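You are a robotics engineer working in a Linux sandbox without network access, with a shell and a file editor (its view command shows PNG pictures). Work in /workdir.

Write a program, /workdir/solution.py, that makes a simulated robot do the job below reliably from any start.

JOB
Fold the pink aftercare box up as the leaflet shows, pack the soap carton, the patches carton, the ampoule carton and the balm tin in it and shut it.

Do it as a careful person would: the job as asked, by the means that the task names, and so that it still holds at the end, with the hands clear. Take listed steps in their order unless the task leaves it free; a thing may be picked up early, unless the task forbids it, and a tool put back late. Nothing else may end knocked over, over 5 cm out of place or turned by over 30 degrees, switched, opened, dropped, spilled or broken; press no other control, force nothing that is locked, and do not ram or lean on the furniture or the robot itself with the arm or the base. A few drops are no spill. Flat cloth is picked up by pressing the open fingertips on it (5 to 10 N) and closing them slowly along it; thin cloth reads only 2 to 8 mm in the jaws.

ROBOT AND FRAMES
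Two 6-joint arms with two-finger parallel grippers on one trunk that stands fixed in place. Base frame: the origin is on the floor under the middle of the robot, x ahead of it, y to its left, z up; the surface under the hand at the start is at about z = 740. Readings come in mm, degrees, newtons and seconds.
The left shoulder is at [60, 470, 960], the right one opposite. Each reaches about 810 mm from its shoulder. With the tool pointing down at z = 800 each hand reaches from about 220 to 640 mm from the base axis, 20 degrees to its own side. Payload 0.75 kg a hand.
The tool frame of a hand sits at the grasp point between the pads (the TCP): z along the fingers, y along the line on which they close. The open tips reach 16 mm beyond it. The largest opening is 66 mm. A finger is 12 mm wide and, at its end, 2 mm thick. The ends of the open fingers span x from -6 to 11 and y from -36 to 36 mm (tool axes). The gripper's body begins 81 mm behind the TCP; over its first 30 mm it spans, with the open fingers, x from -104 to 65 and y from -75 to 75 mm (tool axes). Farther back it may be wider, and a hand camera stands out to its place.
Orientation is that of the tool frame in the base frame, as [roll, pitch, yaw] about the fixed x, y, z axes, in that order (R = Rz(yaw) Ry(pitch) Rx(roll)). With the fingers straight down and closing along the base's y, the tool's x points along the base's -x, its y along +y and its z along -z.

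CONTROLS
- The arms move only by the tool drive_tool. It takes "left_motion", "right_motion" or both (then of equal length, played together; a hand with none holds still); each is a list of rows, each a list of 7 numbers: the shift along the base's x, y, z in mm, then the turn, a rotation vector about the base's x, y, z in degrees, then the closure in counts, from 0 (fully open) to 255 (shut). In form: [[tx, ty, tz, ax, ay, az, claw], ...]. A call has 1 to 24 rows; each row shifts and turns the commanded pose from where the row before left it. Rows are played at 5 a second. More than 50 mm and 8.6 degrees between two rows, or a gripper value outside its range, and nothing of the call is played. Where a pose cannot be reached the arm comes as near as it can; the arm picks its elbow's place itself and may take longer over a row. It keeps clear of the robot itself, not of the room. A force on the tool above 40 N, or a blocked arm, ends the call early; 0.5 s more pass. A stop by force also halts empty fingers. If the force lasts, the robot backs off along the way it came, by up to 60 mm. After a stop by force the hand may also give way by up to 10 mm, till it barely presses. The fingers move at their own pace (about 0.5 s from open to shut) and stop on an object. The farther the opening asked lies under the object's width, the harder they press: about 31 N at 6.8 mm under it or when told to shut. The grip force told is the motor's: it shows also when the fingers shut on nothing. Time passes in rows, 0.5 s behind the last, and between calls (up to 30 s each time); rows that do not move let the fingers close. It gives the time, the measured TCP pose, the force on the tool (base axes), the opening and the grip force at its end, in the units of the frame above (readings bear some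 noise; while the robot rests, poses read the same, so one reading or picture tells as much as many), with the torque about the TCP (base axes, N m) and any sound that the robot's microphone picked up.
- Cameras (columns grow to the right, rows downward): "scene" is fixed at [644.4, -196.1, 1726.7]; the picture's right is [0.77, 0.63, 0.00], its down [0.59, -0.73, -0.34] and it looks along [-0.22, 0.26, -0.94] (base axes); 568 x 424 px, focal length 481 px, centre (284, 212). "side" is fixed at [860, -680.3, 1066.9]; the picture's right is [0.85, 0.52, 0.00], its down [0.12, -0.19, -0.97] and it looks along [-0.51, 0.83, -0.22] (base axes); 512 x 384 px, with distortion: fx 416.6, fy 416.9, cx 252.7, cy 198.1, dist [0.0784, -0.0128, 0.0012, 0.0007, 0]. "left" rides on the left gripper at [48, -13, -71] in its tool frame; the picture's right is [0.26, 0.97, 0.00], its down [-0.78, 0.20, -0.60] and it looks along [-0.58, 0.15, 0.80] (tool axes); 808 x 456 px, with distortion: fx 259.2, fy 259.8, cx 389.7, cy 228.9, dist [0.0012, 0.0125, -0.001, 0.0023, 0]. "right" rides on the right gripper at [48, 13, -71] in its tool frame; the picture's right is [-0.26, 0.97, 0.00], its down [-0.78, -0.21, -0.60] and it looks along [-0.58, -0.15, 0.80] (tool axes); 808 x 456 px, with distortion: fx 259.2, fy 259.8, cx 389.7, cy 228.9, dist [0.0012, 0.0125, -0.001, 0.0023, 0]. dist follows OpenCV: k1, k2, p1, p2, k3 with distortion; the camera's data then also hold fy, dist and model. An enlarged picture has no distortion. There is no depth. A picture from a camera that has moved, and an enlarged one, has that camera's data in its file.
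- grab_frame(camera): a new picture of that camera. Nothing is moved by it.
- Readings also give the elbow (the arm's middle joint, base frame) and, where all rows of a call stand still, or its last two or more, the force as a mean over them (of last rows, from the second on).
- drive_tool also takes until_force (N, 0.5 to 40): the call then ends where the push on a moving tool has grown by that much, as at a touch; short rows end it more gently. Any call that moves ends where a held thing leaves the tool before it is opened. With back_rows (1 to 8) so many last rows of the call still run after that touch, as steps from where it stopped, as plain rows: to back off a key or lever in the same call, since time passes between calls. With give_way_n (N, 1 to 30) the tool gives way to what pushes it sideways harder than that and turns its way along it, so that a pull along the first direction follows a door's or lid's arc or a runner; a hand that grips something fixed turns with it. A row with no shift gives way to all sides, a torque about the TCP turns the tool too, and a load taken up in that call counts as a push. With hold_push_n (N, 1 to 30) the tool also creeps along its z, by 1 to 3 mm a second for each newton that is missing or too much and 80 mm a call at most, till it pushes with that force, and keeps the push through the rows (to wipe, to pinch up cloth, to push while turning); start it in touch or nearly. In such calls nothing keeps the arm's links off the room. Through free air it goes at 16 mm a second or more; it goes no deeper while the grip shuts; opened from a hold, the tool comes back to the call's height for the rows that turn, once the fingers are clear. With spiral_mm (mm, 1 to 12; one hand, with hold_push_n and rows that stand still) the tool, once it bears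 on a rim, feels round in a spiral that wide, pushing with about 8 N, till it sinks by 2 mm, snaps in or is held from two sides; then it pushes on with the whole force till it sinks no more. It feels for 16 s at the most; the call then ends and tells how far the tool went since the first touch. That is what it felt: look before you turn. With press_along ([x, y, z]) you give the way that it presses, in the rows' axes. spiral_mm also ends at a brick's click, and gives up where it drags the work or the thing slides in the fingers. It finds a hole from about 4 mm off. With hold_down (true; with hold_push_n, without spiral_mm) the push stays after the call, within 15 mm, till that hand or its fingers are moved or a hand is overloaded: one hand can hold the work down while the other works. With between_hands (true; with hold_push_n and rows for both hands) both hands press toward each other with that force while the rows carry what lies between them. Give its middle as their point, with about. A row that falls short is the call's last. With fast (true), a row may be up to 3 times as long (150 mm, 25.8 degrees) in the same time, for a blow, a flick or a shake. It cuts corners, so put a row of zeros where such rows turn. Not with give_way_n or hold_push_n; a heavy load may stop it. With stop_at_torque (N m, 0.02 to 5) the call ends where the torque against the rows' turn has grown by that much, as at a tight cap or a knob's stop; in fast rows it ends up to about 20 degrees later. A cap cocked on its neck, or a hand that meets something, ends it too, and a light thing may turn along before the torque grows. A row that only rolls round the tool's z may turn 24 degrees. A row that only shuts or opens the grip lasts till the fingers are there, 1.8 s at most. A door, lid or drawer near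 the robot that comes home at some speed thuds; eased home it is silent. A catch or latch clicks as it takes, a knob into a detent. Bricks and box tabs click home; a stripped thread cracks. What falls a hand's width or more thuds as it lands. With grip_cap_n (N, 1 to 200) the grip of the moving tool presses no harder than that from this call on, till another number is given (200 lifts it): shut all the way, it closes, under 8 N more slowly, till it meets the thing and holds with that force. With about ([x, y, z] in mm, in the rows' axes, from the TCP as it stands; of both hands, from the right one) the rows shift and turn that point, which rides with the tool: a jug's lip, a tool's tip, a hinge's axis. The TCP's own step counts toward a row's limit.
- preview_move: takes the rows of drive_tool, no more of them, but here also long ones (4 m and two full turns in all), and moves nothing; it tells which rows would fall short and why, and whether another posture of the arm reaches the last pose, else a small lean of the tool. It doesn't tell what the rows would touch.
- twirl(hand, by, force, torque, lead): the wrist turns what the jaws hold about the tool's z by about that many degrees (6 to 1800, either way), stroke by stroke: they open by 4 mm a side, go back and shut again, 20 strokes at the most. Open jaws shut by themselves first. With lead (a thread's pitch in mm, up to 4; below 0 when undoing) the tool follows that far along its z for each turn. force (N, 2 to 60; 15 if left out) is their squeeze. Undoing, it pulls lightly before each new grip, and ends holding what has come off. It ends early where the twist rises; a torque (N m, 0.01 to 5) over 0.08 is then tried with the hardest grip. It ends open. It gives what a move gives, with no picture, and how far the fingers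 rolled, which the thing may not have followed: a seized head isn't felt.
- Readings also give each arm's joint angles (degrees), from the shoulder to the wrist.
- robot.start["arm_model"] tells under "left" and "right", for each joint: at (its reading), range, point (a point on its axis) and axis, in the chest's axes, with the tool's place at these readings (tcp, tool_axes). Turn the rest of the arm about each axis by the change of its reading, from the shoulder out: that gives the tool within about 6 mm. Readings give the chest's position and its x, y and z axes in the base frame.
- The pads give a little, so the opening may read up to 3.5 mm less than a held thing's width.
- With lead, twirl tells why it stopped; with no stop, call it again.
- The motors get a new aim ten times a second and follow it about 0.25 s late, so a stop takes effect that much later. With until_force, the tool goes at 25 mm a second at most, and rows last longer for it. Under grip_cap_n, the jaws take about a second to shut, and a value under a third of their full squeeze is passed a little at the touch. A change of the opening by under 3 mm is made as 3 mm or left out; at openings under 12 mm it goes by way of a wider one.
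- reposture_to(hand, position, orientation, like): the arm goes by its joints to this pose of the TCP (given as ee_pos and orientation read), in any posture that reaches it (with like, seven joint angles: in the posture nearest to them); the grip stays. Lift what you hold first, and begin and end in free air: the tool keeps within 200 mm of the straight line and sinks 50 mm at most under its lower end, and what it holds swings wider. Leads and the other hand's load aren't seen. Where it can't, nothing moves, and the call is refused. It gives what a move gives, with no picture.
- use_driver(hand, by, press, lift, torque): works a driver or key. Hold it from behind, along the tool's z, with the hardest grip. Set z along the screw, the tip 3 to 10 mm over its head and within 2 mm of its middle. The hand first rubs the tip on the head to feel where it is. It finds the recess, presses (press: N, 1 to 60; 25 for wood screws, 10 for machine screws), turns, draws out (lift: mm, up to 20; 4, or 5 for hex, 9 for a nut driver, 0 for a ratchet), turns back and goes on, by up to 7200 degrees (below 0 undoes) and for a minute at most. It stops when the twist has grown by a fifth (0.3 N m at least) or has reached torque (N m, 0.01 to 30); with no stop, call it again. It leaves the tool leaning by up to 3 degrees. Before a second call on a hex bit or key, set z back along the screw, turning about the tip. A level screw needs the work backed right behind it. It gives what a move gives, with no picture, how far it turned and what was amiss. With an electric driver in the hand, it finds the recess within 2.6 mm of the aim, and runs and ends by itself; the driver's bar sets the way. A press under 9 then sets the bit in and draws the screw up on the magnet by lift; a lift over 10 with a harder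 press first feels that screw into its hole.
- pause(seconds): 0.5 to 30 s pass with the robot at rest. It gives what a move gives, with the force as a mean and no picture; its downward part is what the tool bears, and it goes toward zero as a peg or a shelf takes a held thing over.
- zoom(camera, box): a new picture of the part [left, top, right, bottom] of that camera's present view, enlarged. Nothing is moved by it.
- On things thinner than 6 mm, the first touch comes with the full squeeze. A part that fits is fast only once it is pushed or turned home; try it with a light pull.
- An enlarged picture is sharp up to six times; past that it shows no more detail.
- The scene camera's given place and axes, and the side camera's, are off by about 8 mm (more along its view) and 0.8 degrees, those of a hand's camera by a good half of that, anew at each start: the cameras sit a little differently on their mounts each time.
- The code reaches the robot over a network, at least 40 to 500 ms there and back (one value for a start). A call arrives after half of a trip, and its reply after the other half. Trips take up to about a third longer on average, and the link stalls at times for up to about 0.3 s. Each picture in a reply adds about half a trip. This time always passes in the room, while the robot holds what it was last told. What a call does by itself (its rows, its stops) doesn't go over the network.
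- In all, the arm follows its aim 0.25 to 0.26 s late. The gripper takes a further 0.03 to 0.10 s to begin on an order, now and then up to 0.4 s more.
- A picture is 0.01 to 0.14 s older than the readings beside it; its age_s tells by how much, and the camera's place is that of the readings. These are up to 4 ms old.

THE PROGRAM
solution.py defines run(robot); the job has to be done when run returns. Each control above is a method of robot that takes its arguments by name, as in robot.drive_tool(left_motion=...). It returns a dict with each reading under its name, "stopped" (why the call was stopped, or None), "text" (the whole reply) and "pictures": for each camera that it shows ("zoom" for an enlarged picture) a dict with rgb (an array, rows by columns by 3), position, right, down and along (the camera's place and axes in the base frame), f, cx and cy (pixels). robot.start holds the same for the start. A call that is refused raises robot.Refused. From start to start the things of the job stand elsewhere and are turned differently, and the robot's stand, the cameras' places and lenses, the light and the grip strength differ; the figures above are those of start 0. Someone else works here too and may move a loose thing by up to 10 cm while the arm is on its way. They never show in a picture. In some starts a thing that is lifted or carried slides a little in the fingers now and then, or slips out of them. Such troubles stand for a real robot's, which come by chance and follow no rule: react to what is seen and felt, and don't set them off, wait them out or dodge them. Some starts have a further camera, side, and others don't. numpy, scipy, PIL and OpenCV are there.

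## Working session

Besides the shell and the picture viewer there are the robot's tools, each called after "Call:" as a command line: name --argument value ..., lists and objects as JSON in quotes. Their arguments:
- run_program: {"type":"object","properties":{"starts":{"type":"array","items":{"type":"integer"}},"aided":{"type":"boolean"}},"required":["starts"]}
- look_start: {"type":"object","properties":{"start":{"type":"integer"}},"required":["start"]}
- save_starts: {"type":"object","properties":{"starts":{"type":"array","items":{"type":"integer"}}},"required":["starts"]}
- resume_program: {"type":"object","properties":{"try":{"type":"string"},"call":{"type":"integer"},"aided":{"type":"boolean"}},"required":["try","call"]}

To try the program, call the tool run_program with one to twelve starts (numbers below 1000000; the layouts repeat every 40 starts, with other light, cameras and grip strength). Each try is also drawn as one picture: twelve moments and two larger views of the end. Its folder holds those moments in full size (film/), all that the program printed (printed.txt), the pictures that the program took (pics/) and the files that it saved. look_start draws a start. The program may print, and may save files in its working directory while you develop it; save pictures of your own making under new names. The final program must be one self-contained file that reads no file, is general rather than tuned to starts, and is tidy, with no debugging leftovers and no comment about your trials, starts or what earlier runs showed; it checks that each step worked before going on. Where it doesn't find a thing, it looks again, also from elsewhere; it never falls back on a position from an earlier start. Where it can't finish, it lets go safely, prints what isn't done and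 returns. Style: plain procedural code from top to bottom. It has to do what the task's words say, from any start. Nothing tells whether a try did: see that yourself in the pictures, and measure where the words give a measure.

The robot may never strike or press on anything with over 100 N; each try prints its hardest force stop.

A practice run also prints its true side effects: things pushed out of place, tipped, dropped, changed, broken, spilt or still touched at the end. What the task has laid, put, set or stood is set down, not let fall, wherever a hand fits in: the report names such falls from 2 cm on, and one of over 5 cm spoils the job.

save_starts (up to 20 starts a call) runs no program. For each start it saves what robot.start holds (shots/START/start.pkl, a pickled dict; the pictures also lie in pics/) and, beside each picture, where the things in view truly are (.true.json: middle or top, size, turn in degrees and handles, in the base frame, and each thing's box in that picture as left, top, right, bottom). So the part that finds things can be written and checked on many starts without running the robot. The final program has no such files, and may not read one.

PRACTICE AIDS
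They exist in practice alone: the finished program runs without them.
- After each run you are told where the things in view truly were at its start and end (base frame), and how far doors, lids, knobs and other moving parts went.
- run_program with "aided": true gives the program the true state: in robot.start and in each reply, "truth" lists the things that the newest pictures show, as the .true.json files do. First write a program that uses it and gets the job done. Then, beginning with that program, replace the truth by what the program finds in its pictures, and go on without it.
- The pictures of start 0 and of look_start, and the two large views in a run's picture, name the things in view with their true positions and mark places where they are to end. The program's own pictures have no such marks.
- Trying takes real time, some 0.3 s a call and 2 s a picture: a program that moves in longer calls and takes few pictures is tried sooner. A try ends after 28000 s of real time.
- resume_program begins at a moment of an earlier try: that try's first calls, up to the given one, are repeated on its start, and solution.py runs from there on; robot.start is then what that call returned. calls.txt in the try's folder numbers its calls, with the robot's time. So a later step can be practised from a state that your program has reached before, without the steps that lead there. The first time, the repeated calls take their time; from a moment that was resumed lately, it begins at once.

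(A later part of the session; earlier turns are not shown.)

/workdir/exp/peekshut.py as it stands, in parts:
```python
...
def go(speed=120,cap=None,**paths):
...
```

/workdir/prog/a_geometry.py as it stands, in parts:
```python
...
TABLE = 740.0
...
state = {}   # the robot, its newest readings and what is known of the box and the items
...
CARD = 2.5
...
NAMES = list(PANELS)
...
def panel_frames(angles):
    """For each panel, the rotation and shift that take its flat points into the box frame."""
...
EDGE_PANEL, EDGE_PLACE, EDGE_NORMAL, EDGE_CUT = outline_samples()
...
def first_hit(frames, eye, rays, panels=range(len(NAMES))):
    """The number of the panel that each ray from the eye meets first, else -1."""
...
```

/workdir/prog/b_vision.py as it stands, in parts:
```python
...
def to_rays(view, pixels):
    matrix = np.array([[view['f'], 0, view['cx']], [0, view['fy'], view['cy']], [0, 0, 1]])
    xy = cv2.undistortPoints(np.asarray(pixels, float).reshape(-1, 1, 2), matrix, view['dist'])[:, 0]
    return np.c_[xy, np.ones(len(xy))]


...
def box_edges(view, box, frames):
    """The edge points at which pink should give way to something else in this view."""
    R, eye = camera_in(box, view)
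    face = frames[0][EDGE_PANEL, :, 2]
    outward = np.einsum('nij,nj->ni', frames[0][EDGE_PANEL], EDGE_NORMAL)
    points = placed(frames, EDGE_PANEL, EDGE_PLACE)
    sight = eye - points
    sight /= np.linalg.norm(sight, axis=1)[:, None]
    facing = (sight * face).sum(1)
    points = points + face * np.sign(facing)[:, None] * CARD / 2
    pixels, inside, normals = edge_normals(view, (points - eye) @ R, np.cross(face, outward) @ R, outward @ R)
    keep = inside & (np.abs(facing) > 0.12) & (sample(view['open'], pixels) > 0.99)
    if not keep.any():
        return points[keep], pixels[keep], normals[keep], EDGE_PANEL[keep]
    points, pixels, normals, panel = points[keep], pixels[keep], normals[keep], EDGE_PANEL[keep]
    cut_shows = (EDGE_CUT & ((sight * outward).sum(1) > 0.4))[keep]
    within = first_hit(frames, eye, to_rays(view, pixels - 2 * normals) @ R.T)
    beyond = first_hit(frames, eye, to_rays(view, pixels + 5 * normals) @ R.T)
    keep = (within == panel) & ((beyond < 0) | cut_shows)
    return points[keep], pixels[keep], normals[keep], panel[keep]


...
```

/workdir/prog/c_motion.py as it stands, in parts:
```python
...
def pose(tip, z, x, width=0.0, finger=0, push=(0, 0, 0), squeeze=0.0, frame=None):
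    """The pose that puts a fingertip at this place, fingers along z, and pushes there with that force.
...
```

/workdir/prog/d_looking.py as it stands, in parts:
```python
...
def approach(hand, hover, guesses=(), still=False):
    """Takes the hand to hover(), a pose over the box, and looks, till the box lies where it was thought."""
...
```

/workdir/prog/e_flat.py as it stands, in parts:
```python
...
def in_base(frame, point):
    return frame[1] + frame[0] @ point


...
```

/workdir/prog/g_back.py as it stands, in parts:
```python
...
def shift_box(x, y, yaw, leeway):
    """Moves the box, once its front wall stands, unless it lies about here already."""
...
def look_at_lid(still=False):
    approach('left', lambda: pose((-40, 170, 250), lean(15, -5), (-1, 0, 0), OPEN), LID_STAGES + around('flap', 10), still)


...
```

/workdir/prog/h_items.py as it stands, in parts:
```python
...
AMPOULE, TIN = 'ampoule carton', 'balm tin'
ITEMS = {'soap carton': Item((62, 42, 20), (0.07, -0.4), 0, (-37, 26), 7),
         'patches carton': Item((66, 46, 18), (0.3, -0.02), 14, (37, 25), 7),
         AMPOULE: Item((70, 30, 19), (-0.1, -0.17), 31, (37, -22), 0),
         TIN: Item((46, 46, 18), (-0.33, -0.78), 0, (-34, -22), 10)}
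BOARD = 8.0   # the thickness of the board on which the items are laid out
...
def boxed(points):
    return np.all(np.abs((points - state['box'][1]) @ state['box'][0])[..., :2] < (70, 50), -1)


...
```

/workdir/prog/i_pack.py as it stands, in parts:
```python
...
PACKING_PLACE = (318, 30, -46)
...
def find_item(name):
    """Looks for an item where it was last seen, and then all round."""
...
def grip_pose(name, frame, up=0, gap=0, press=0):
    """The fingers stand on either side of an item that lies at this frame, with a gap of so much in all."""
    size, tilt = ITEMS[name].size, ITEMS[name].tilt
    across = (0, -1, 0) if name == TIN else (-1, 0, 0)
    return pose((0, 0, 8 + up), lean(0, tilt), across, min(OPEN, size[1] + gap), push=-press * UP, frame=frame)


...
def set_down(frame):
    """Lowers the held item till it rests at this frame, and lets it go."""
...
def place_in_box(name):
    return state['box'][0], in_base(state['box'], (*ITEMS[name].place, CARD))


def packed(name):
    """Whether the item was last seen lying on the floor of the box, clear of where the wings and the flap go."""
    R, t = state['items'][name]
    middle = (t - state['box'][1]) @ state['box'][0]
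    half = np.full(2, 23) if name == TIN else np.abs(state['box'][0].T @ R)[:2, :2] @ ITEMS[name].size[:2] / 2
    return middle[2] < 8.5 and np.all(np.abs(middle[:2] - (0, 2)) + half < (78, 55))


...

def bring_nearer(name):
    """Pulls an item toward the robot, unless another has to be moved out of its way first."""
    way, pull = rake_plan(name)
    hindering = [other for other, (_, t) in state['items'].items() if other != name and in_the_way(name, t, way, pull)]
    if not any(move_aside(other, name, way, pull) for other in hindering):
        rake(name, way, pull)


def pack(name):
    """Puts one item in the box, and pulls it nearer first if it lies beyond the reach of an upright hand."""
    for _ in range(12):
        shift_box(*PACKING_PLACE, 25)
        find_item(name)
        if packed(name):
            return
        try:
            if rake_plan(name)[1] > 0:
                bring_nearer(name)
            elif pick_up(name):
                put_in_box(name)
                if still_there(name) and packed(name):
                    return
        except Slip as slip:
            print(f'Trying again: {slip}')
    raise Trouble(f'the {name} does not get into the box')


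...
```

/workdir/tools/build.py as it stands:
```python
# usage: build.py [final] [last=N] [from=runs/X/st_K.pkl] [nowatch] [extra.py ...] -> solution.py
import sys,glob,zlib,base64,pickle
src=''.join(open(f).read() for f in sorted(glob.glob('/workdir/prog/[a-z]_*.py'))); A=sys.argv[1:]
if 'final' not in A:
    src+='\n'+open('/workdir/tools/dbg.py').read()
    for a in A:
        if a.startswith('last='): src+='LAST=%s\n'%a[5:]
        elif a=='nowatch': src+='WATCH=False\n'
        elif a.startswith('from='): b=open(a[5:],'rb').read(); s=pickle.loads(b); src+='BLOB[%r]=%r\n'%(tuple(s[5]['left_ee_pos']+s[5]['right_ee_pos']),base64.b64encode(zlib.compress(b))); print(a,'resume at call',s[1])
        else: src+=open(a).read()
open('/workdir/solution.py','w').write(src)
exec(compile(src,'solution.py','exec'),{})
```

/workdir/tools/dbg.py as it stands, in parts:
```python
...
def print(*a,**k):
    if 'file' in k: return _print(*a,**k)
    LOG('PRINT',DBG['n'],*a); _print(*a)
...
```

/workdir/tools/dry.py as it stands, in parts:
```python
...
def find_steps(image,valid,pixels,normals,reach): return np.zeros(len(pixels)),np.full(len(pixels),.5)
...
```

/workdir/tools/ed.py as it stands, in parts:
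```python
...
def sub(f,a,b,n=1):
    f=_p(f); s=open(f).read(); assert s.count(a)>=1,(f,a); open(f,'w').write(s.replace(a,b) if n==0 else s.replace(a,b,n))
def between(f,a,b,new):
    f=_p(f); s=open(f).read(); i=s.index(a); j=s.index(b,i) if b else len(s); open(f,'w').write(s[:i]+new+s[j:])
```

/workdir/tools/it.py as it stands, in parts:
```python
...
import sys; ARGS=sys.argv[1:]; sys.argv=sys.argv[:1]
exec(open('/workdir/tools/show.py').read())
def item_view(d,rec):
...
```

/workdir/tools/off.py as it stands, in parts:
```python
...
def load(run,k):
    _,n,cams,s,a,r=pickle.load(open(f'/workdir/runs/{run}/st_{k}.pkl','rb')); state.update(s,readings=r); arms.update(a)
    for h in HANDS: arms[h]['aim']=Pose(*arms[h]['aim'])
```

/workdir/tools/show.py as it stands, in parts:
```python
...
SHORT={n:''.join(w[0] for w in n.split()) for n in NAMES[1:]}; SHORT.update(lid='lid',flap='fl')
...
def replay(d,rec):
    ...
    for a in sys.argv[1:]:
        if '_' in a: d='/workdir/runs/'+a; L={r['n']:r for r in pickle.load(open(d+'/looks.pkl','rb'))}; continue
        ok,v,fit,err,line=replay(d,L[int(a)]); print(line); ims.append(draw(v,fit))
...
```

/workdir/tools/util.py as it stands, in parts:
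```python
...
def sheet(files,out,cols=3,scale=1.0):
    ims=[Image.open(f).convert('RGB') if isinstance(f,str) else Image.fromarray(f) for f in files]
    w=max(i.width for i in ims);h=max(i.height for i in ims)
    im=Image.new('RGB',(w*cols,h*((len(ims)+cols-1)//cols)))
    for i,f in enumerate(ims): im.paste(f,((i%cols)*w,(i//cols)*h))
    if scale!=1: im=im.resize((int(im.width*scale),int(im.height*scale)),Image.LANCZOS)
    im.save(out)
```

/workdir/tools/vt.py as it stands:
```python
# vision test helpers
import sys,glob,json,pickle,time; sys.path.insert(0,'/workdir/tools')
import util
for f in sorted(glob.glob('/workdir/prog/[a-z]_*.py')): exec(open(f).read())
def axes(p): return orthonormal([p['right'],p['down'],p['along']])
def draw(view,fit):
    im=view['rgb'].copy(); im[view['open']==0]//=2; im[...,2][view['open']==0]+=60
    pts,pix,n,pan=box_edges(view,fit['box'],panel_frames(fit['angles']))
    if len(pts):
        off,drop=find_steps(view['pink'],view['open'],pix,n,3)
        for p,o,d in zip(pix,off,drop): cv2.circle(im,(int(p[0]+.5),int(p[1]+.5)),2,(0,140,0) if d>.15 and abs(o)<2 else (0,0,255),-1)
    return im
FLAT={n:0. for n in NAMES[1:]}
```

View /tmp/a.png

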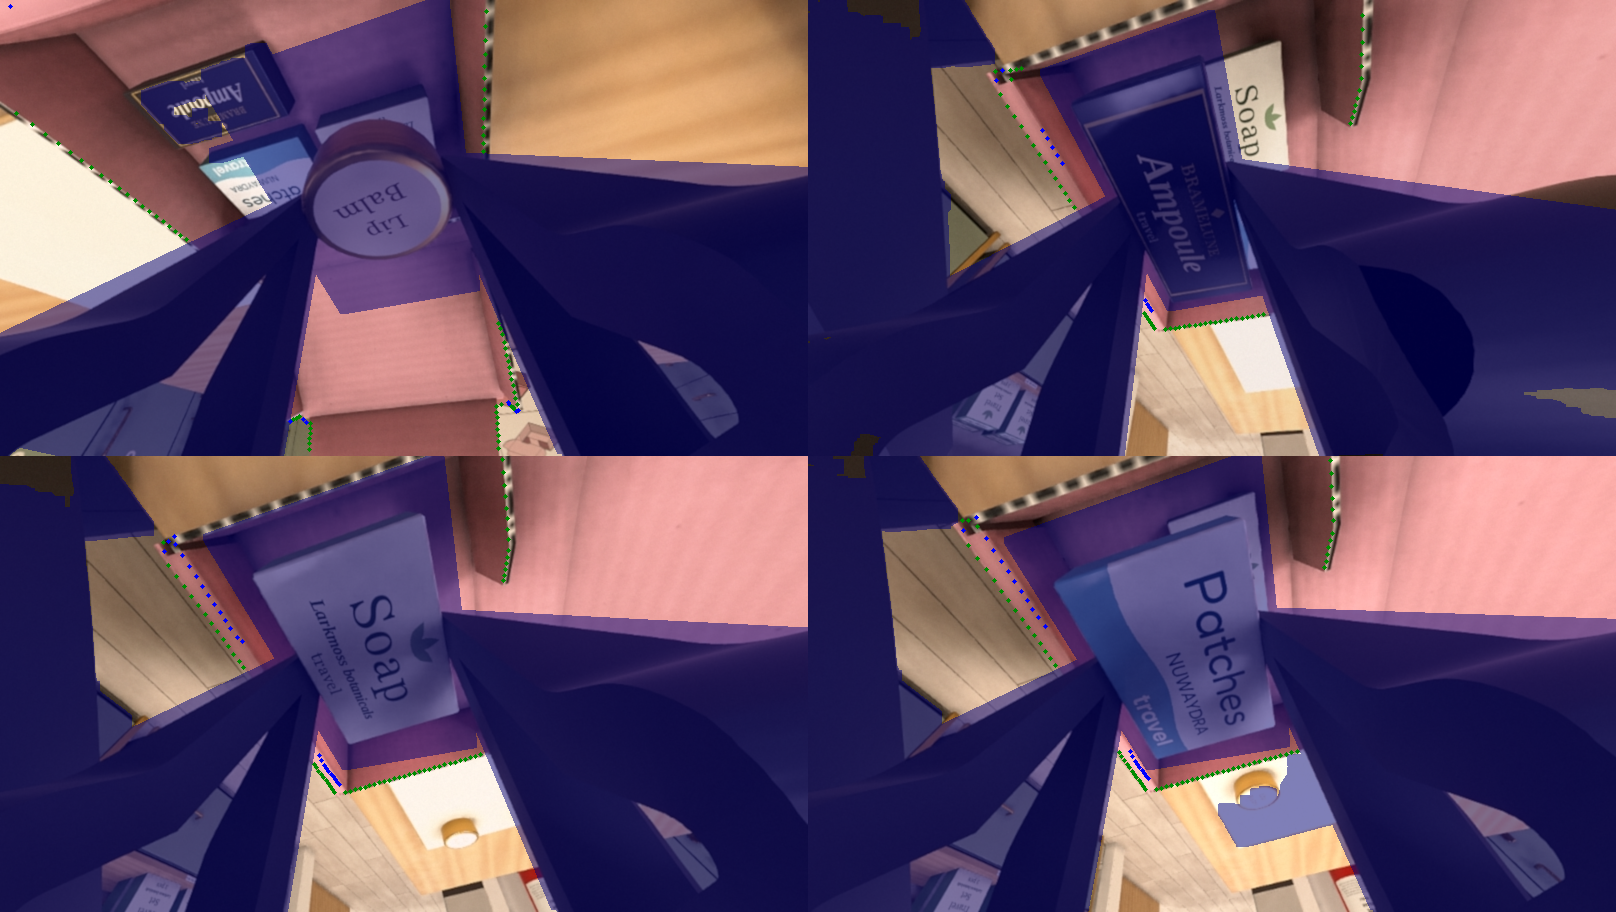

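```bash
cd /workdir && python - <<'E'
exec(open('tools/ed.py').read())
sub('b_vision.py',"""    beyond = first_hit(frames, eye, to_rays(view, pixels + 5 * normals) @ R.T)
""","""    beyond = np.maximum(*(first_hit(frames, eye, to_rays(view, pixels + far * normals) @ R.T) for far in (5, 8)))
""")
sub('h_items.py','(-37, 26), 7','(-37, 29), 7'); sub('h_items.py','(37, 25), 7','(37, 27), 7'); sub('h_items.py','(-34, -22), 10','(-34, -24), 10')
between('i_pack.py','def packed','def bring_nearer','''def packed(name, flat=True):
    """Whether the item was last seen in the box, clear of where the wings and the flap go, and flat on its floor."""
    R, t = state['items'][name]
    middle = (t - state['box'][1]) @ state['box'][0]
    half = np.full(2, 23) if name == TIN else np.abs(state['box'][0].T @ R)[:2, :2] @ ITEMS[name].size[:2] / 2
    return middle[2] < (7 if flat else 25) and np.all(np.abs(middle[:2] - (0, 3)) + half < (78, 57))


def put_in_box(name):
    """Carries the held item over the wall, looks past it at the box, and sets it down in its place."""
    origin, over = state['items'][name], (-20, -45, CARD) if name == TIN else (-40, 0, CARD)
    go(80, right=grip_pose(name, origin, 72 + TABLE - origin[1][2]))
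    approach('right', lambda: grip_pose(name, (state['box'][0], in_base(state['box'], over)), 80))
    go(right=grip_pose(name, place_in_box(name), 66))
    set_down(place_in_box(name))
    if not boxed(origin[1]):
        state['vacated'].append(origin)


''')
sub('i_pack.py','''    for _ in range(12):
        shift_box(*PACKING_PLACE, 25)
        find_item(name)
        if packed(name):
''','''    seen_inside = 0
    for _ in range(12):
        shift_box(*PACKING_PLACE, 25)
        find_item(name)
        seen_inside += boxed(state['items'][name][1])
        if packed(name, flat=seen_inside < 3):
''')
E
python tools/show.py 073_start19 815 795 832 843 847 881 072_start19 697 745 654; python tools/dry.py 2>&1 | tail -3; python tools/build.py exp/two.py
```

```text
073_start19 815 r ok 1 69/0.90/2.2 err [3.4, 6.3, 0.3] 
073_start19 795 r ok 1 54/0.89/1.1 err [-1.4, 2.2, 0.0] 
073_start19 832 r ok 1 55/1.00/1.9 err [-2.4, 4.6, 0.5] fl=61(53)~2.0
073_start19 843 r ok 1 266/0.90/0.5 err [-0.7, 5.1, 0.1] iw=96(101)~2.0 fl=61(53)~1.7
073_start19 847 l ok 1 193/0.97/1.0 err [-0.1, 5.5, 0.4] bw=39(39)~1.5 lid=3(4)~2.1 fl=61(53)~6.0
073_start19 881 l ok 1 128/0.92/1.9 err [6.0, 4.8, 1.1] iw=96(101)~2.0 bw=89(89)~2.1 lid=90(94)~1.9 fl=87(nan)~6.0
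072_start19 697 r ok 1 66/0.73/1.1 err [-1.1, 3.1, -0.0] 
072_start19 745 r ok 1 74/0.71/1.0 err [-1.1, 2.9, 0.0] 
072_start19 654 l ok 1 157/0.72/1.1 err [3.7, 5.3, 1.4] bw=42(42)~1.5 lid=5(nan)~2.2 fl=61(53)~3.6
pack the balm tin 608 set_down<put_in_box<pack r plat=13
shut the lid 648 swing_lid_over<shut_lid l body=2 | tuck_flap<shut_lid l body=1
calls 648
```

```bash
cd /workdir && cat > /tmp/t.py <<'E'
import sys; sys.argv=sys.argv[:1]
exec(open('/workdir/tools/show.py').read())
from collections import Counter
d='/workdir/runs/072_start19'; L={r['n']:r for r in pickle.load(open(d+'/looks.pkl','rb'))}; ims=[]
for n in (697,654):
    ok,v,fit,err,line=replay(d,L[n]); print({SHORT[k]:round(a) for k,a in fit['angles'].items()}); print({SHORT.get(k):a for k,a in L[n]['truth'].items() if k in SHORT})
    pts,pix,nn,pan=box_edges(v,fit['box'],panel_frames(fit['angles'])); off,drop=find_steps(v['pink'],v['open'],pix,nn,3); bad=~((drop>.15)&(abs(off)<2))
    print(Counter(NAMES[p] for p in pan[bad])); print(pts[bad][::4].round(1).tolist()); ims.append(draw(v,fit))
util.sheet(ims[1:],'/tmp/a.png',1,1.0)
E
python /tmp/t.py
```

```text
{'ls': 88, 'rs': 87, 'lfe': 89, 'rfe': 89, 'lbe': 85, 'rbe': 88, 'fw': 90, 'wt': 82, 'iw': 96, 'bw': 42, 'lid': 5, 'lw': 87, 'rw': 82, 'fl': 61}
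{'wt': 79.3, 'ls': 88.8, 'lfe': 89.6, 'iw': 99.8, 'lbe': 84.9, 'fw': 89.5, 'bw': 40.3, 'rbe': 88.8, 'lw': 86.4, 'rs': 88.8}
Counter({'left front ear': 13, 'right front ear': 10, 'front wall': 2})
[[-88.1, -62.1, 46.4], [-74.3, -62.3, 49.4], [-59.1, -62.5, 50.0], [-43.7, -62.7, 47.8], [56.2, -62.6, 50.6], [71.3, -62.3, 49.8], [-84.8, -65.1, 52.4]]
{'ls': 88, 'rs': 87, 'lfe': 89, 'rfe': 89, 'lbe': 85, 'rbe': 89, 'fw': 90, 'wt': 82, 'iw': 96, 'bw': 42, 'lid': 5, 'lw': 87, 'rw': 82, 'fl': 61}
{'iw': 99.8, 'fw': 89.6, 'wt': 80.6, 'rs': 88.8, 'ls': 88.8, 'fl': 53.3, 'rbe': 88.8, 'bw': 42.2, 'lbe': 85.2, 'lw': 86.4}
Counter({'flap': 47, 'right back ear': 10, 'wall top': 2, 'lid': 2, 'back wall': 1})
[[83.1, 64.7, 49.2], [29.5, 66.0, 32.4], [28.6, 66.0, 17.3], [83.3, 103.7, 36.2], [70.0, 182.4, 147.8], [58.3, 176.2, 166.6], [38.9, 176.2, 166.6], [23.3, 176.2, 166.6], [7.8, 176.2, 166.6], [-7.8, 176.2, 166.6], [-23.3, 176.2, 166.6], [-38.9, 176.2, 166.6], [-54.4, 176.2, 166.6], [-66.3, 178.0, 161.0], [-70.0, 182.4, 147.8], [-73.8, 186.8, 134.6]]
```

View /tmp/a.png

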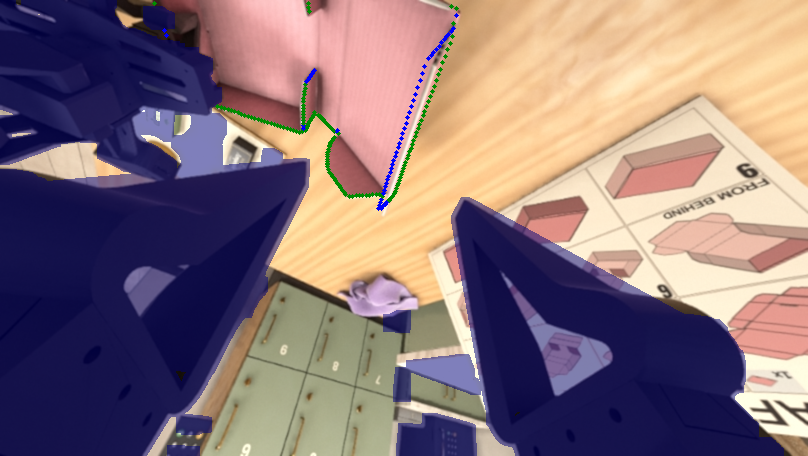

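```bash
cd /workdir && python - <<'E'
exec(open('tools/ed.py').read())
sub('b_vision.py',"""    beyond = np.maximum(*(first_hit(frames, eye, to_rays(view, pixels + far * normals) @ R.T) for far in (5, 8)))
""","""    beyond = first_hit(frames, eye, to_rays(view, pixels + 5 * normals) @ R.T)
""")
sub('b_vision.py',"""    if not keep.any():
        return points[keep], pixels""","""    # once the inner wall hangs down, it covers the front ears
    if frames[0][NAMES.index('inner wall'), 2, 1] > 0.9:
        keep &= np.array(['front ear' not in name for name in NAMES])[EDGE_PANEL]
    if not keep.any():
        return points[keep], pixels""")
sub('g_back.py',"pose((-40, 170, 250)","pose((-40, 110, 250)")
E
python tools/show.py 073_start19 795 843 072_start19 697 745; python tools/dry.py 2>&1 | tail -17; python tools/build.py exp/two.py
```

```text
073_start19 795 r ok 1 53/0.96/1.1 err [-1.7, 2.3, 0.1] 
073_start19 843 r ok 1 267/0.90/0.5 err [-0.7, 5.1, 0.1] iw=96(101)~2.0 fl=61(53)~1.7
072_start19 697 r ok 1 66/0.97/1.1 err [-1.1, 3.1, 0.0] 
072_start19 745 r ok 1 69/0.83/1.1 err [-1.1, 2.9, 0.0] 
fold the front ears in 175 fold_ear<fold_front_ears r plat=4
roll the front wall in 264 land_on_ridge<press_tabs_home<fold_front l plat=15 | press_tabs_home<fold_front l plat=15
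fold the back ears in 297 fold_ear<fold_back_ears l hands=17
   move_aside balm tin patches carton 80
   rake patches carton 80
pack the patches carton 540 rake<f<bring_nearer r lim1=3
   move_aside balm tin ampoule carton 100
   rake ampoule carton 100
pack the ampoule carton 588 rake<f<bring_nearer r lim1=4
pack the balm tin 608 set_down<put_in_box<pack r plat=13
shut the lid 648 swing_lid_over<shut_lid l body=2 | tuck_flap<shut_lid l body=1
calls 648
```

Call:
run_program --starts '[20,21,23,24,25,26,27,28,29,30,31,32]' --aided true

```text
start 20: the program ran to its end; ended at 1893 s after 856 calls; force stops 1, the hardest at 41 N; side effects: none; picture: runs/074_start20/film.png
truly, at the start (base frame, mm): pink aftercare box middle [322.0, 142.0, 741.0], turned -19.0 degrees; soap carton middle [475.0, -45.0, 758.0], turned -53.0 degrees; pink aftercare box inside top [322.0, 143.0, 743.0], turned -19.0 degrees; patches carton middle [623.0, -60.0, 757.0], turned -53.0 degrees; ampoule carton middle [563.0, 20.0, 757.0], turned -53.0 degrees; balm tin middle [534.0, -126.0, 757.0], turned -53.0 degrees; pink aftercare box back wall middle [352.0, 229.0, 741.0], turned to -0.0 degrees (shut 90.0, open 0.0); pink aftercare box right back ear middle [458.0, 192.0, 741.0], turned to 0.0 degrees (shut 90.0, open 0.0); pink aftercare box right side middle [428.0, 105.0, 741.0], turned to -0.0 degrees (shut 90.0, open 0.0); pink aftercare box lid middle [381.0, 311.0, 741.0], turned to -0.0 degrees (shut 90.0, open 0.0); pink aftercare box right lid wing middle [477.0, 281.0, 741.0], turned to 0.0 degrees (shut 90.0, open 0.0); pink aftercare box left back ear middle [246.0, 265.0, 741.0], turned to 0.0 degrees (shut 90.0, open 0.0); pink aftercare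 box left side middle [216.0, 179.0, 741.0], turned to -0.0 degrees (shut 90.0, open 0.0); pink aftercare box front wall middle [292.0, 55.0, 741.0], turned to -0.0 degrees (shut 90.0, open 0.0); pink aftercare box right front ear middle [397.0, 18.0, 741.0], turned to -0.0 degrees (shut 90.0, open 0.0); pink aftercare box left lid wing middle [286.0, 347.0, 741.0], turned to 0.0 degrees (shut 90.0, open 0.0)
truly, at the end (base frame, mm): pink aftercare box middle [312.0, 29.0, 741.0], turned -46.0 degrees; soap carton middle [307.0, 73.0, 753.0], turned -46.0 degrees; pink aftercare box inside top [314.0, 30.0, 743.0], turned -46.0 degrees; patches carton middle [546.0, -116.0, 757.0], turned -52.0 degrees; ampoule carton middle [563.0, 19.0, 757.0], turned -53.0 degrees; balm tin middle [511.0, -146.0, 757.0], turned -53.0 degrees; pink aftercare box wall top middle [266.0, -14.0, 793.0], turned to 86.2 degrees (shut 90.0, open 0.0); pink aftercare box inner wall middle [269.0, -12.0, 768.0], turned to 93.0 degrees (shut 90.0, open 0.0); pink aftercare box left front ear middle [227.0, 27.0, 767.0], turned to 89.6 degrees (shut 90.0, open 0.0); pink aftercare box front wall middle [264.0, -17.0, 767.0], turned to 89.4 degrees (shut 90.0, open 0.0); pink aftercare box left side middle [253.0, 92.0, 767.0], turned to 89.1 degrees (shut 90.0, open 0.0); pink aftercare box left back ear middle [320.0, 117.0, 767.0], turned to 85.4 degrees (shut 90.0, open 0.0); pink aftercare box right front ear middle [306.0, -56.0, 767.0], turned to 89.6 degrees (shut 90.0, open 0.0); pink aftercare box right side middle [372.0, -34.0, 767.0], turned to 89.2 degrees (shut 90.0, open 0.0); pink aftercare box left lid wing middle [357.0, 187.0, 832.0], turned to 85.0 degrees (shut 90.0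, open 0.0); pink aftercare box right back ear middle [400.0, 32.0, 767.0], turned to 85.5 degrees (shut 90.0, open 0.0)
truly, parts that move: pink aftercare box back wall turns from 90 (shut) to 0 (open) degrees: -0 at the start, -0.9 to 43.5 on the way, 41.3 at the end; pink aftercare box right back ear turns from 90 (shut) to 0 (open) degrees: 0 at the start, -11.8 to 145.1 on the way, 85.5 at the end; pink aftercare box right side turns from 90 (shut) to 0 (open) degrees: -0 at the start, -0 to 140.3 on the way, 89.2 at the end; pink aftercare box lid turns from 90 (shut) to 0 (open) degrees: -0 at the start, -0.1 to 13.6 on the way, 0.2 at the end; pink aftercare box right lid wing turns from 90 (shut) to 0 (open) degrees: 0 at the start, 0 to 151.2 on the way, 89.7 at the end; pink aftercare box left back ear turns from 90 (shut) to 0 (open) degrees: 0 at the start, -5.7 to 143.4 on the way, 85.4 at the end; pink aftercare box left side turns from 90 (shut) to 0 (open) degrees: -0 at the start, -0 to 137.4 on the way, 89.1 at the end; pink aftercare box front wall turns from 90 (shut) to 0 (open) degrees: -0 at the start, -0.1 to 90.5 on the way, 89.4 at the end
Could not crease the wings: stopped in row 4 (left hand): the force on the tool passed its limit at 41 N (the readings are from after the stop); the commanded pose is now the measured one
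Could not pack the patches carton: the patches carton does not get into the box
Could not pack the patches carton: the patches carton is not to be seen

start 21: the program ran to its end; ended at 1860 s after 874 calls; force stops 1, the hardest at 40 N; side effects: none; picture: runs/074_start21/film.png
truly, at the start (base frame, mm): pink aftercare box middle [334.0, 142.0, 741.0], turned -44.0 degrees; soap carton middle [465.0, -54.0, 758.0], turned -66.0 degrees; pink aftercare box inside top [335.0, 143.0, 743.0], turned -44.0 degrees; patches carton middle [606.0, -100.0, 757.0], turned -66.0 degrees; ampoule carton middle [565.0, -9.0, 757.0], turned -66.0 degrees; balm tin middle [506.0, -145.0, 757.0], turned -66.0 degrees; pink aftercare box back wall middle [397.0, 209.0, 741.0], turned to -0.0 degrees (shut 90.0, open 0.0); pink aftercare box right back ear middle [478.0, 131.0, 741.0], turned to 0.0 degrees (shut 90.0, open 0.0); pink aftercare box right side middle [415.0, 65.0, 741.0], turned to -0.0 degrees (shut 90.0, open 0.0); pink aftercare box lid middle [458.0, 272.0, 741.0], turned to -0.0 degrees (shut 90.0, open 0.0); pink aftercare box front wall middle [270.0, 75.0, 741.0], turned to -0.0 degrees (shut 90.0, open 0.0); pink aftercare box left back ear middle [316.0, 286.0, 741.0], turned to 0.0 degrees (shut 90.0, open 0.0); pink aftercare box left side middle [253.0, 220.0, 741.0], turned to -0.0 degrees (shut 90.0, open 0.0); pink aftercare box right lid wing middle [533.0, 204.0, 741.0], turned to 0.0 degrees (shut 90.0, open 0.0); pink aftercare box right front ear middle [351.0, -2.0, 741.0], turned to -0.0 degrees (shut 90.0, open 0.0); pink aftercare box wall top middle [250.0, 55.0, 741.0], turned to -0.0 degrees (shut 90.0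, open 0.0)
truly, at the end (base frame, mm): pink aftercare box middle [364.0, 78.0, 741.0], turned -42.0 degrees; soap carton middle [356.0, 121.0, 753.0], turned -42.0 degrees; pink aftercare box inside top [365.0, 79.0, 743.0], turned -42.0 degrees; patches carton middle [409.0, 73.0, 752.0], turned -41.0 degrees; ampoule carton middle [379.0, 34.0, 752.0], turned -41.0 degrees; balm tin middle [325.0, 80.0, 752.0], turned -53.0 degrees; pink aftercare box wall top middle [322.0, 30.0, 793.0], turned to 85.2 degrees (shut 90.0, open 0.0); pink aftercare box lid flap middle [403.0, 122.0, 918.0], turned to 24.7 degrees (shut 90.0, open 0.0); pink aftercare box right front ear middle [364.0, -8.0, 767.0], turned to 89.6 degrees (shut 90.0, open 0.0); pink aftercare box front wall middle [319.0, 28.0, 767.0], turned to 89.5 degrees (shut 90.0, open 0.0); pink aftercare box inner wall middle [324.0, 33.0, 768.0], turned to 94.0 degrees (shut 90.0, open 0.0); pink aftercare box right lid wing middle [469.0, 72.0, 840.0], turned to 89.7 degrees (shut 90.0, open 0.0); pink aftercare box left front ear middle [279.0, 69.0, 767.0], turned to 89.6 degrees (shut 90.0, open 0.0); pink aftercare box right side middle [429.0, 20.0, 767.0], turned to 89.3 degrees (shut 90.0, open 0.0); pink aftercare box lid middle [421.0, 141.0, 841.0], turned to 51.7 degrees (shut 90.0, open 0.0); pink aftercare box left lid wing middle [346.0, 182.0, 840.0], turned to 87.9 degrees (shut 90.0, open 0.0)
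truly, parts that move: pink aftercare box back wall turns from 90 (shut) to 0 (open) degrees: -0 at the start, -1.1 to 90.5 on the way, 51 at the end; pink aftercare box right back ear turns from 90 (shut) to 0 (open) degrees: 0 at the start, -8.5 to 141.1 on the way, 86.7 at the end; pink aftercare box right side turns from 90 (shut) to 0 (open) degrees: -0 at the start, -0 to 138.7 on the way, 89.3 at the end; pink aftercare box lid turns from 90 (shut) to 0 (open) degrees: -0 at the start, -0.5 to 87.9 on the way, 51.7 at the end; pink aftercare box front wall turns from 90 (shut) to 0 (open) degrees: -0 at the start, -0.6 to 91.5 on the way, 89.5 at the end; pink aftercare box left back ear turns from 90 (shut) to 0 (open) degrees: 0 at the start, -5.3 to 144.2 on the way, 87 at the end; pink aftercare box left side turns from 90 (shut) to 0 (open) degrees: -0 at the start, -0 to 137.2 on the way, 89.7 at the end; pink aftercare box right lid wing turns from 90 (shut) to 0 (open) degrees: 0 at the start, 0 to 152.5 on the way, 89.7 at the end
Could not roll the front wall in: stopped in row 4 (right hand): the force on the tool passed its limit at 40 N (the readings are from after the stop); the commanded pose is now the measured one
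Could not shut the lid: the box is not to be seen from near
Could not shut the lid: the box is not to be seen from near

start 23: the program ran to its end; ended at 1864 s after 878 calls; force stops 2, the hardest at 48 N; side effects: care box lid is still touched; picture: runs/074_start23/film.png
truly, at the start (base frame, mm): pink aftercare box middle [345.0, 94.0, 741.0], turned -71.0 degrees; soap carton middle [463.0, -67.0, 758.0], turned -65.0 degrees; pink aftercare box inside top [347.0, 95.0, 743.0], turned -71.0 degrees; patches carton middle [605.0, -111.0, 757.0], turned -65.0 degrees; ampoule carton middle [562.0, -21.0, 757.0], turned -65.0 degrees; balm tin middle [505.0, -158.0, 757.0], turned -65.0 degrees; pink aftercare box front wall middle [258.0, 64.0, 741.0], turned to -0.0 degrees (shut 90.0, open 0.0); pink aftercare box back wall middle [432.0, 125.0, 741.0], turned to -0.0 degrees (shut 90.0, open 0.0); pink aftercare box left side middle [308.0, 200.0, 741.0], turned to -0.0 degrees (shut 90.0, open 0.0); pink aftercare box wall top middle [231.0, 54.0, 741.0], turned to -0.0 degrees (shut 90.0, open 0.0); pink aftercare box right side middle [383.0, -12.0, 741.0], turned to -0.0 degrees (shut 90.0, open 0.0); pink aftercare box left front ear middle [221.0, 169.0, 741.0], turned to -0.0 degrees (shut 90.0, open 0.0); pink aftercare box left back ear middle [395.0, 230.0, 741.0], turned to 0.0 degrees (shut 90.0, open 0.0); pink aftercare box inner wall middle [204.0, 45.0, 741.0], turned to -0.0 degrees (shut 90.0, open 0.0); pink aftercare box right front ear middle [295.0, -42.0, 741.0], turned to -0.0 degrees (shut 90.0, open 0.0); pink aftercare box right back ear middle [469.0, 19.0, 741.0], turned to 0.0 degrees (shut 90.0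, open 0.0)
truly, at the end (base frame, mm): pink aftercare box middle [340.0, 54.0, 741.0], turned -45.0 degrees; soap carton middle [338.0, 103.0, 753.0], turned -44.0 degrees; pink aftercare box inside top [341.0, 55.0, 743.0], turned -45.0 degrees; patches carton middle [392.0, 51.0, 752.0], turned -45.0 degrees; ampoule carton middle [354.0, 19.0, 752.0], turned -43.0 degrees; balm tin middle [305.0, 65.0, 752.0], turned -55.0 degrees; pink aftercare box lid flap middle [400.0, 114.0, 922.0], turned to 55.9 degrees (shut 90.0, open 0.0); pink aftercare box lid middle [408.0, 122.0, 848.0], turned to 24.8 degrees (shut 90.0, open 0.0); pink aftercare box wall top middle [295.0, 9.0, 793.0], turned to 84.1 degrees (shut 90.0, open 0.0); pink aftercare box right lid wing middle [453.0, 51.0, 852.0], turned to 91.7 degrees (shut 90.0, open 0.0); pink aftercare box left lid wing middle [334.0, 170.0, 852.0], turned to 75.2 degrees (shut 90.0, open 0.0); pink aftercare box front wall middle [293.0, 7.0, 767.0], turned to 89.5 degrees (shut 90.0, open 0.0); pink aftercare box inner wall middle [298.0, 12.0, 768.0], turned to 95.1 degrees (shut 90.0, open 0.0); pink aftercare box right front ear middle [336.0, -32.0, 767.0], turned to 89.6 degrees (shut 90.0, open 0.0); pink aftercare box left front ear middle [255.0, 50.0, 768.0], turned to 89.9 degrees (shut 90.0, open 0.0); pink aftercare box back wall middle [396.0, 110.0, 764.0], turned to 60.9 degrees (shut 90.0, open 0.0)
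truly, parts that move: pink aftercare box front wall turns from 90 (shut) to 0 (open) degrees: -0 at the start, -0.1 to 90.7 on the way, 89.5 at the end; pink aftercare box back wall turns from 90 (shut) to 0 (open) degrees: -0 at the start, -0.8 to 90.5 on the way, 60.9 at the end; pink aftercare box left side turns from 90 (shut) to 0 (open) degrees: -0 at the start, -0 to 139.3 on the way, 88.8 at the end; pink aftercare box wall top turns from 90 (shut) to 0 (open) degrees: -0 at the start, -0.1 to 92.7 on the way, 84.1 at the end; pink aftercare box right side turns from 90 (shut) to 0 (open) degrees: -0 at the start, -0 to 144 on the way, 89.5 at the end; pink aftercare box left front ear turns from 90 (shut) to 0 (open) degrees: -0 at the start, -9.8 to 131.9 on the way, 89.9 at the end; pink aftercare box left back ear turns from 90 (shut) to 0 (open) degrees: 0 at the start, -9.7 to 143.7 on the way, 90 at the end; pink aftercare box inner wall turns from 90 (shut) to 0 (open) degrees: -0 at the start, -0 to 122.6 on the way, 95.1 at the end
Could not shut the lid: stopped in row 5 (left hand): the force on the tool passed its limit at 48 N (the readings are from after the stop); the commanded pose is now the measured one
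Could not shut the lid: stopped in row 7 (left hand): the force on the tool passed its limit at 40 N (the readings are from after the stop); the commanded pose is now the measured one

start 24: the program ran to its end; ended at 704 s after 332 calls; force stops 0; side effects: none; picture: runs/074_start24/film.png
truly, at the start (base frame, mm): pink aftercare box middle [353.0, 144.0, 741.0], turned -43.0 degrees; soap carton middle [490.0, -91.0, 758.0], turned -43.0 degrees; pink aftercare box inside top [354.0, 145.0, 743.0], turned -43.0 degrees; patches carton middle [639.0, -79.0, 757.0], turned -43.0 degrees; ampoule carton middle [566.0, -11.0, 757.0], turned -43.0 degrees; balm tin middle [563.0, -159.0, 757.0], turned -43.0 degrees; pink aftercare box back wall middle [415.0, 212.0, 741.0], turned to -0.0 degrees (shut 90.0, open 0.0); pink aftercare box right side middle [436.0, 68.0, 741.0], turned to -0.0 degrees (shut 90.0, open 0.0); pink aftercare box right back ear middle [498.0, 136.0, 741.0], turned to 0.0 degrees (shut 90.0, open 0.0); pink aftercare box front wall middle [291.0, 76.0, 741.0], turned to -0.0 degrees (shut 90.0, open 0.0); pink aftercare box left side middle [270.0, 220.0, 741.0], turned to -0.0 degrees (shut 90.0, open 0.0); pink aftercare box left back ear middle [333.0, 287.0, 741.0], turned to 0.0 degrees (shut 90.0, open 0.0); pink aftercare box lid middle [474.0, 276.0, 741.0], turned to -0.0 degrees (shut 90.0, open 0.0); pink aftercare box wall top middle [271.0, 55.0, 741.0], turned to -0.0 degrees (shut 90.0, open 0.0); pink aftercare box right front ear middle [373.0, 0.0, 741.0], turned to -0.0 degrees (shut 90.0, open 0.0); pink aftercare box right lid wing middle [551.0, 210.0, 741.0], turned to 0.0 degrees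 (shut 90.0, open 0.0)
truly, at the end (base frame, mm): pink aftercare box middle [366.0, 112.0, 742.0], turned -35.0 degrees; soap carton middle [490.0, -91.0, 758.0], turned -43.0 degrees; pink aftercare box inside top [367.0, 113.0, 743.0], turned -35.0 degrees; patches carton middle [639.0, -79.0, 757.0], turned -43.0 degrees; ampoule carton middle [566.0, -11.0, 757.0], turned -43.0 degrees; balm tin middle [563.0, -159.0, 757.0], turned -43.0 degrees; pink aftercare box left back ear middle [343.0, 239.0, 767.0], turned to -1.4 degrees (shut 90.0, open 0.0); pink aftercare box back wall middle [418.0, 188.0, 741.0], turned to -0.0 degrees (shut 90.0, open 0.0); pink aftercare box left side middle [292.0, 163.0, 767.0], turned to 81.2 degrees (shut 90.0, open 0.0); pink aftercare box right back ear middle [495.0, 135.0, 766.0], turned to -1.0 degrees (shut 90.0, open 0.0); pink aftercare box left front ear middle [242.0, 85.0, 767.0], turned to 7.5 degrees (shut 90.0, open 0.0); pink aftercare box right side middle [442.0, 59.0, 766.0], turned to 76.5 degrees (shut 90.0, open 0.0); pink aftercare box right front ear middle [380.0, 18.0, 773.0], turned to 77.4 degrees (shut 90.0, open 0.0); pink aftercare box lid middle [468.0, 259.0, 741.0], turned to 0.0 degrees (shut 90.0, open 0.0); pink aftercare box wall top middle [297.0, 12.0, 742.0], turned to 0.9 degrees (shut 90.0, open 0.0); pink aftercare box front wall middle [314.0, 36.0, 742.0], turned to 0.2 degrees (shut 90.0, open 0.0)
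truly, parts that move: pink aftercare box back wall turns from 90 (shut) to 0 (open) degrees: -0 at the start, -0 to 1.4 on the way, -0 at the end; pink aftercare box right side turns from 90 (shut) to 0 (open) degrees: -0 at the start, -0 to 140 on the way, 76.5 at the end; pink aftercare box right back ear turns from 90 (shut) to 0 (open) degrees: 0 at the start, -11.3 to 0 on the way, -1 at the end; pink aftercare box front wall turns from 90 (shut) to 0 (open) degrees: -0 at the start, -5 to 0.2 on the way, 0.2 at the end; pink aftercare box left side turns from 90 (shut) to 0 (open) degrees: -0 at the start, -0 to 138 on the way, 81.2 at the end; pink aftercare box left back ear turns from 90 (shut) to 0 (open) degrees: 0 at the start, -7.1 to 0 on the way, -1.4 at the end; pink aftercare box lid turns from 90 (shut) to 0 (open) degrees: -0 at the start, -0.1 to -0 on the way, 0 at the end; pink aftercare box wall top turns from 90 (shut) to 0 (open) degrees: -0 at the start, -0 to 2 on the way, 0.9 at the end
Could not fold the front ears in: the left front ear does not stay in
Could not fold the front ears in: the left front ear does not stay in

start 25: the program ran to its end; ended at 972 s after 488 calls; force stops 2, the hardest at 40 N; side effects: none; picture: runs/074_start25/film.png
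truly, at the start (base frame, mm): pink aftercare box middle [303.0, 161.0, 741.0], turned -26.0 degrees; soap carton middle [466.0, -92.0, 758.0], turned -42.0 degrees; pink aftercare box inside top [304.0, 163.0, 743.0], turned -26.0 degrees; patches carton middle [614.0, -78.0, 757.0], turned -42.0 degrees; ampoule carton middle [540.0, -11.0, 757.0], turned -42.0 degrees; balm tin middle [540.0, -159.0, 757.0], turned -42.0 degrees; aftercare board middle [540.0, -85.0, 744.0], turned -42.0 degrees; pink aftercare box right front ear middle [364.0, 29.0, 741.0], turned to -0.0 degrees (shut 90.0, open 0.0); pink aftercare box front wall middle [263.0, 78.0, 741.0], turned to -0.0 degrees (shut 90.0, open 0.0); pink aftercare box right side middle [404.0, 113.0, 741.0], turned to -0.0 degrees (shut 90.0, open 0.0); pink aftercare box wall top middle [251.0, 52.0, 741.0], turned to -0.0 degrees (shut 90.0, open 0.0); pink aftercare box inner wall middle [238.0, 26.0, 741.0], turned to 0.0 degrees (shut 90.0, open 0.0); pink aftercare box back wall middle [343.0, 244.0, 741.0], turned to -0.0 degrees (shut 90.0, open 0.0); pink aftercare box right back ear middle [444.0, 195.0, 741.0], turned to 0.0 degrees (shut 90.0, open 0.0); pink aftercare box left side middle [202.0, 210.0, 741.0], turned to -0.0 degrees (shut 90.0, open 0.0); pink aftercare box left front ear middle [162.0, 126.0, 741.0], turned to -0.0 degrees (shut 90.0, open 0.0)
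truly, at the end (base frame, mm): pink aftercare box middle [344.0, 105.0, 742.0], turned -16.0 degrees; soap carton middle [466.0, -92.0, 758.0], turned -42.0 degrees; pink aftercare box inside top [345.0, 107.0, 743.0], turned -16.0 degrees; patches carton middle [614.0, -78.0, 757.0], turned -42.0 degrees; ampoule carton middle [540.0, -11.0, 757.0], turned -42.0 degrees; balm tin middle [540.0, -159.0, 757.0], turned -42.0 degrees; pink aftercare box left lid wing middle [297.0, 308.0, 743.0], turned to 5.3 degrees (shut 90.0, open 0.0); pink aftercare box lid middle [393.0, 278.0, 742.0], turned to 0.0 degrees (shut 90.0, open 0.0); pink aftercare box left back ear middle [306.0, 185.0, 767.0], turned to 84.3 degrees (shut 90.0, open 0.0); pink aftercare box lid flap middle [416.0, 357.0, 742.0], turned to 1.3 degrees (shut 90.0, open 0.0); pink aftercare box back wall middle [369.0, 194.0, 742.0], turned to -0.0 degrees (shut 90.0, open 0.0); pink aftercare box right lid wing middle [474.0, 258.0, 760.0], turned to 86.4 degrees (shut 90.0, open 0.0); pink aftercare box left side middle [261.0, 129.0, 767.0], turned to 89.4 degrees (shut 90.0, open 0.0); pink aftercare box right back ear middle [418.0, 152.0, 767.0], turned to 85.0 degrees (shut 90.0, open 0.0); pink aftercare box left front ear middle [271.0, 60.0, 767.0], turned to 89.6 degrees (shut 90.0, open 0.0); pink aftercare box wall top middle [327.0, 44.0, 793.0], turned to 88.4 degrees (shut 90.0, open 0.0)
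truly, parts that move: pink aftercare box right front ear turns from 90 (shut) to 0 (open) degrees: -0 at the start, -8.2 to 136.4 on the way, 89.6 at the end; pink aftercare box front wall turns from 90 (shut) to 0 (open) degrees: -0 at the start, -0.6 to 90.8 on the way, 89.4 at the end; pink aftercare box right side turns from 90 (shut) to 0 (open) degrees: -0 at the start, -0 to 138.6 on the way, 89.4 at the end; pink aftercare box wall top turns from 90 (shut) to 0 (open) degrees: -0 at the start, -0.1 to 90.9 on the way, 88.4 at the end; pink aftercare box inner wall turns from 90 (shut) to 0 (open) degrees: 0 at the start, 0 to 120.3 on the way, 90.8 at the end; pink aftercare box back wall turns from 90 (shut) to 0 (open) degrees: -0 at the start, -0.9 to 3.7 on the way, -0 at the end; pink aftercare box right back ear turns from 90 (shut) to 0 (open) degrees: 0 at the start, -8.2 to 146 on the way, 85 at the end; pink aftercare box left side turns from 90 (shut) to 0 (open) degrees: -0 at the start, -0 to 138 on the way, 89.4 at the end
Could not crease the wings: stopped in row 2 (left hand): the force on the tool passed its limit at 40 N (the readings are from after the stop); the commanded pose is now the measured one
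Could not crease the wings: stopped in row 4 (left hand): the force on the tool passed its limit at 40 N (the readings are from after the stop); the commanded pose is now the measured one

start 26: the program ran to its end; ended at 2042 s after 1069 calls; force stops 0; side effects: none; picture: runs/074_start26/film.png
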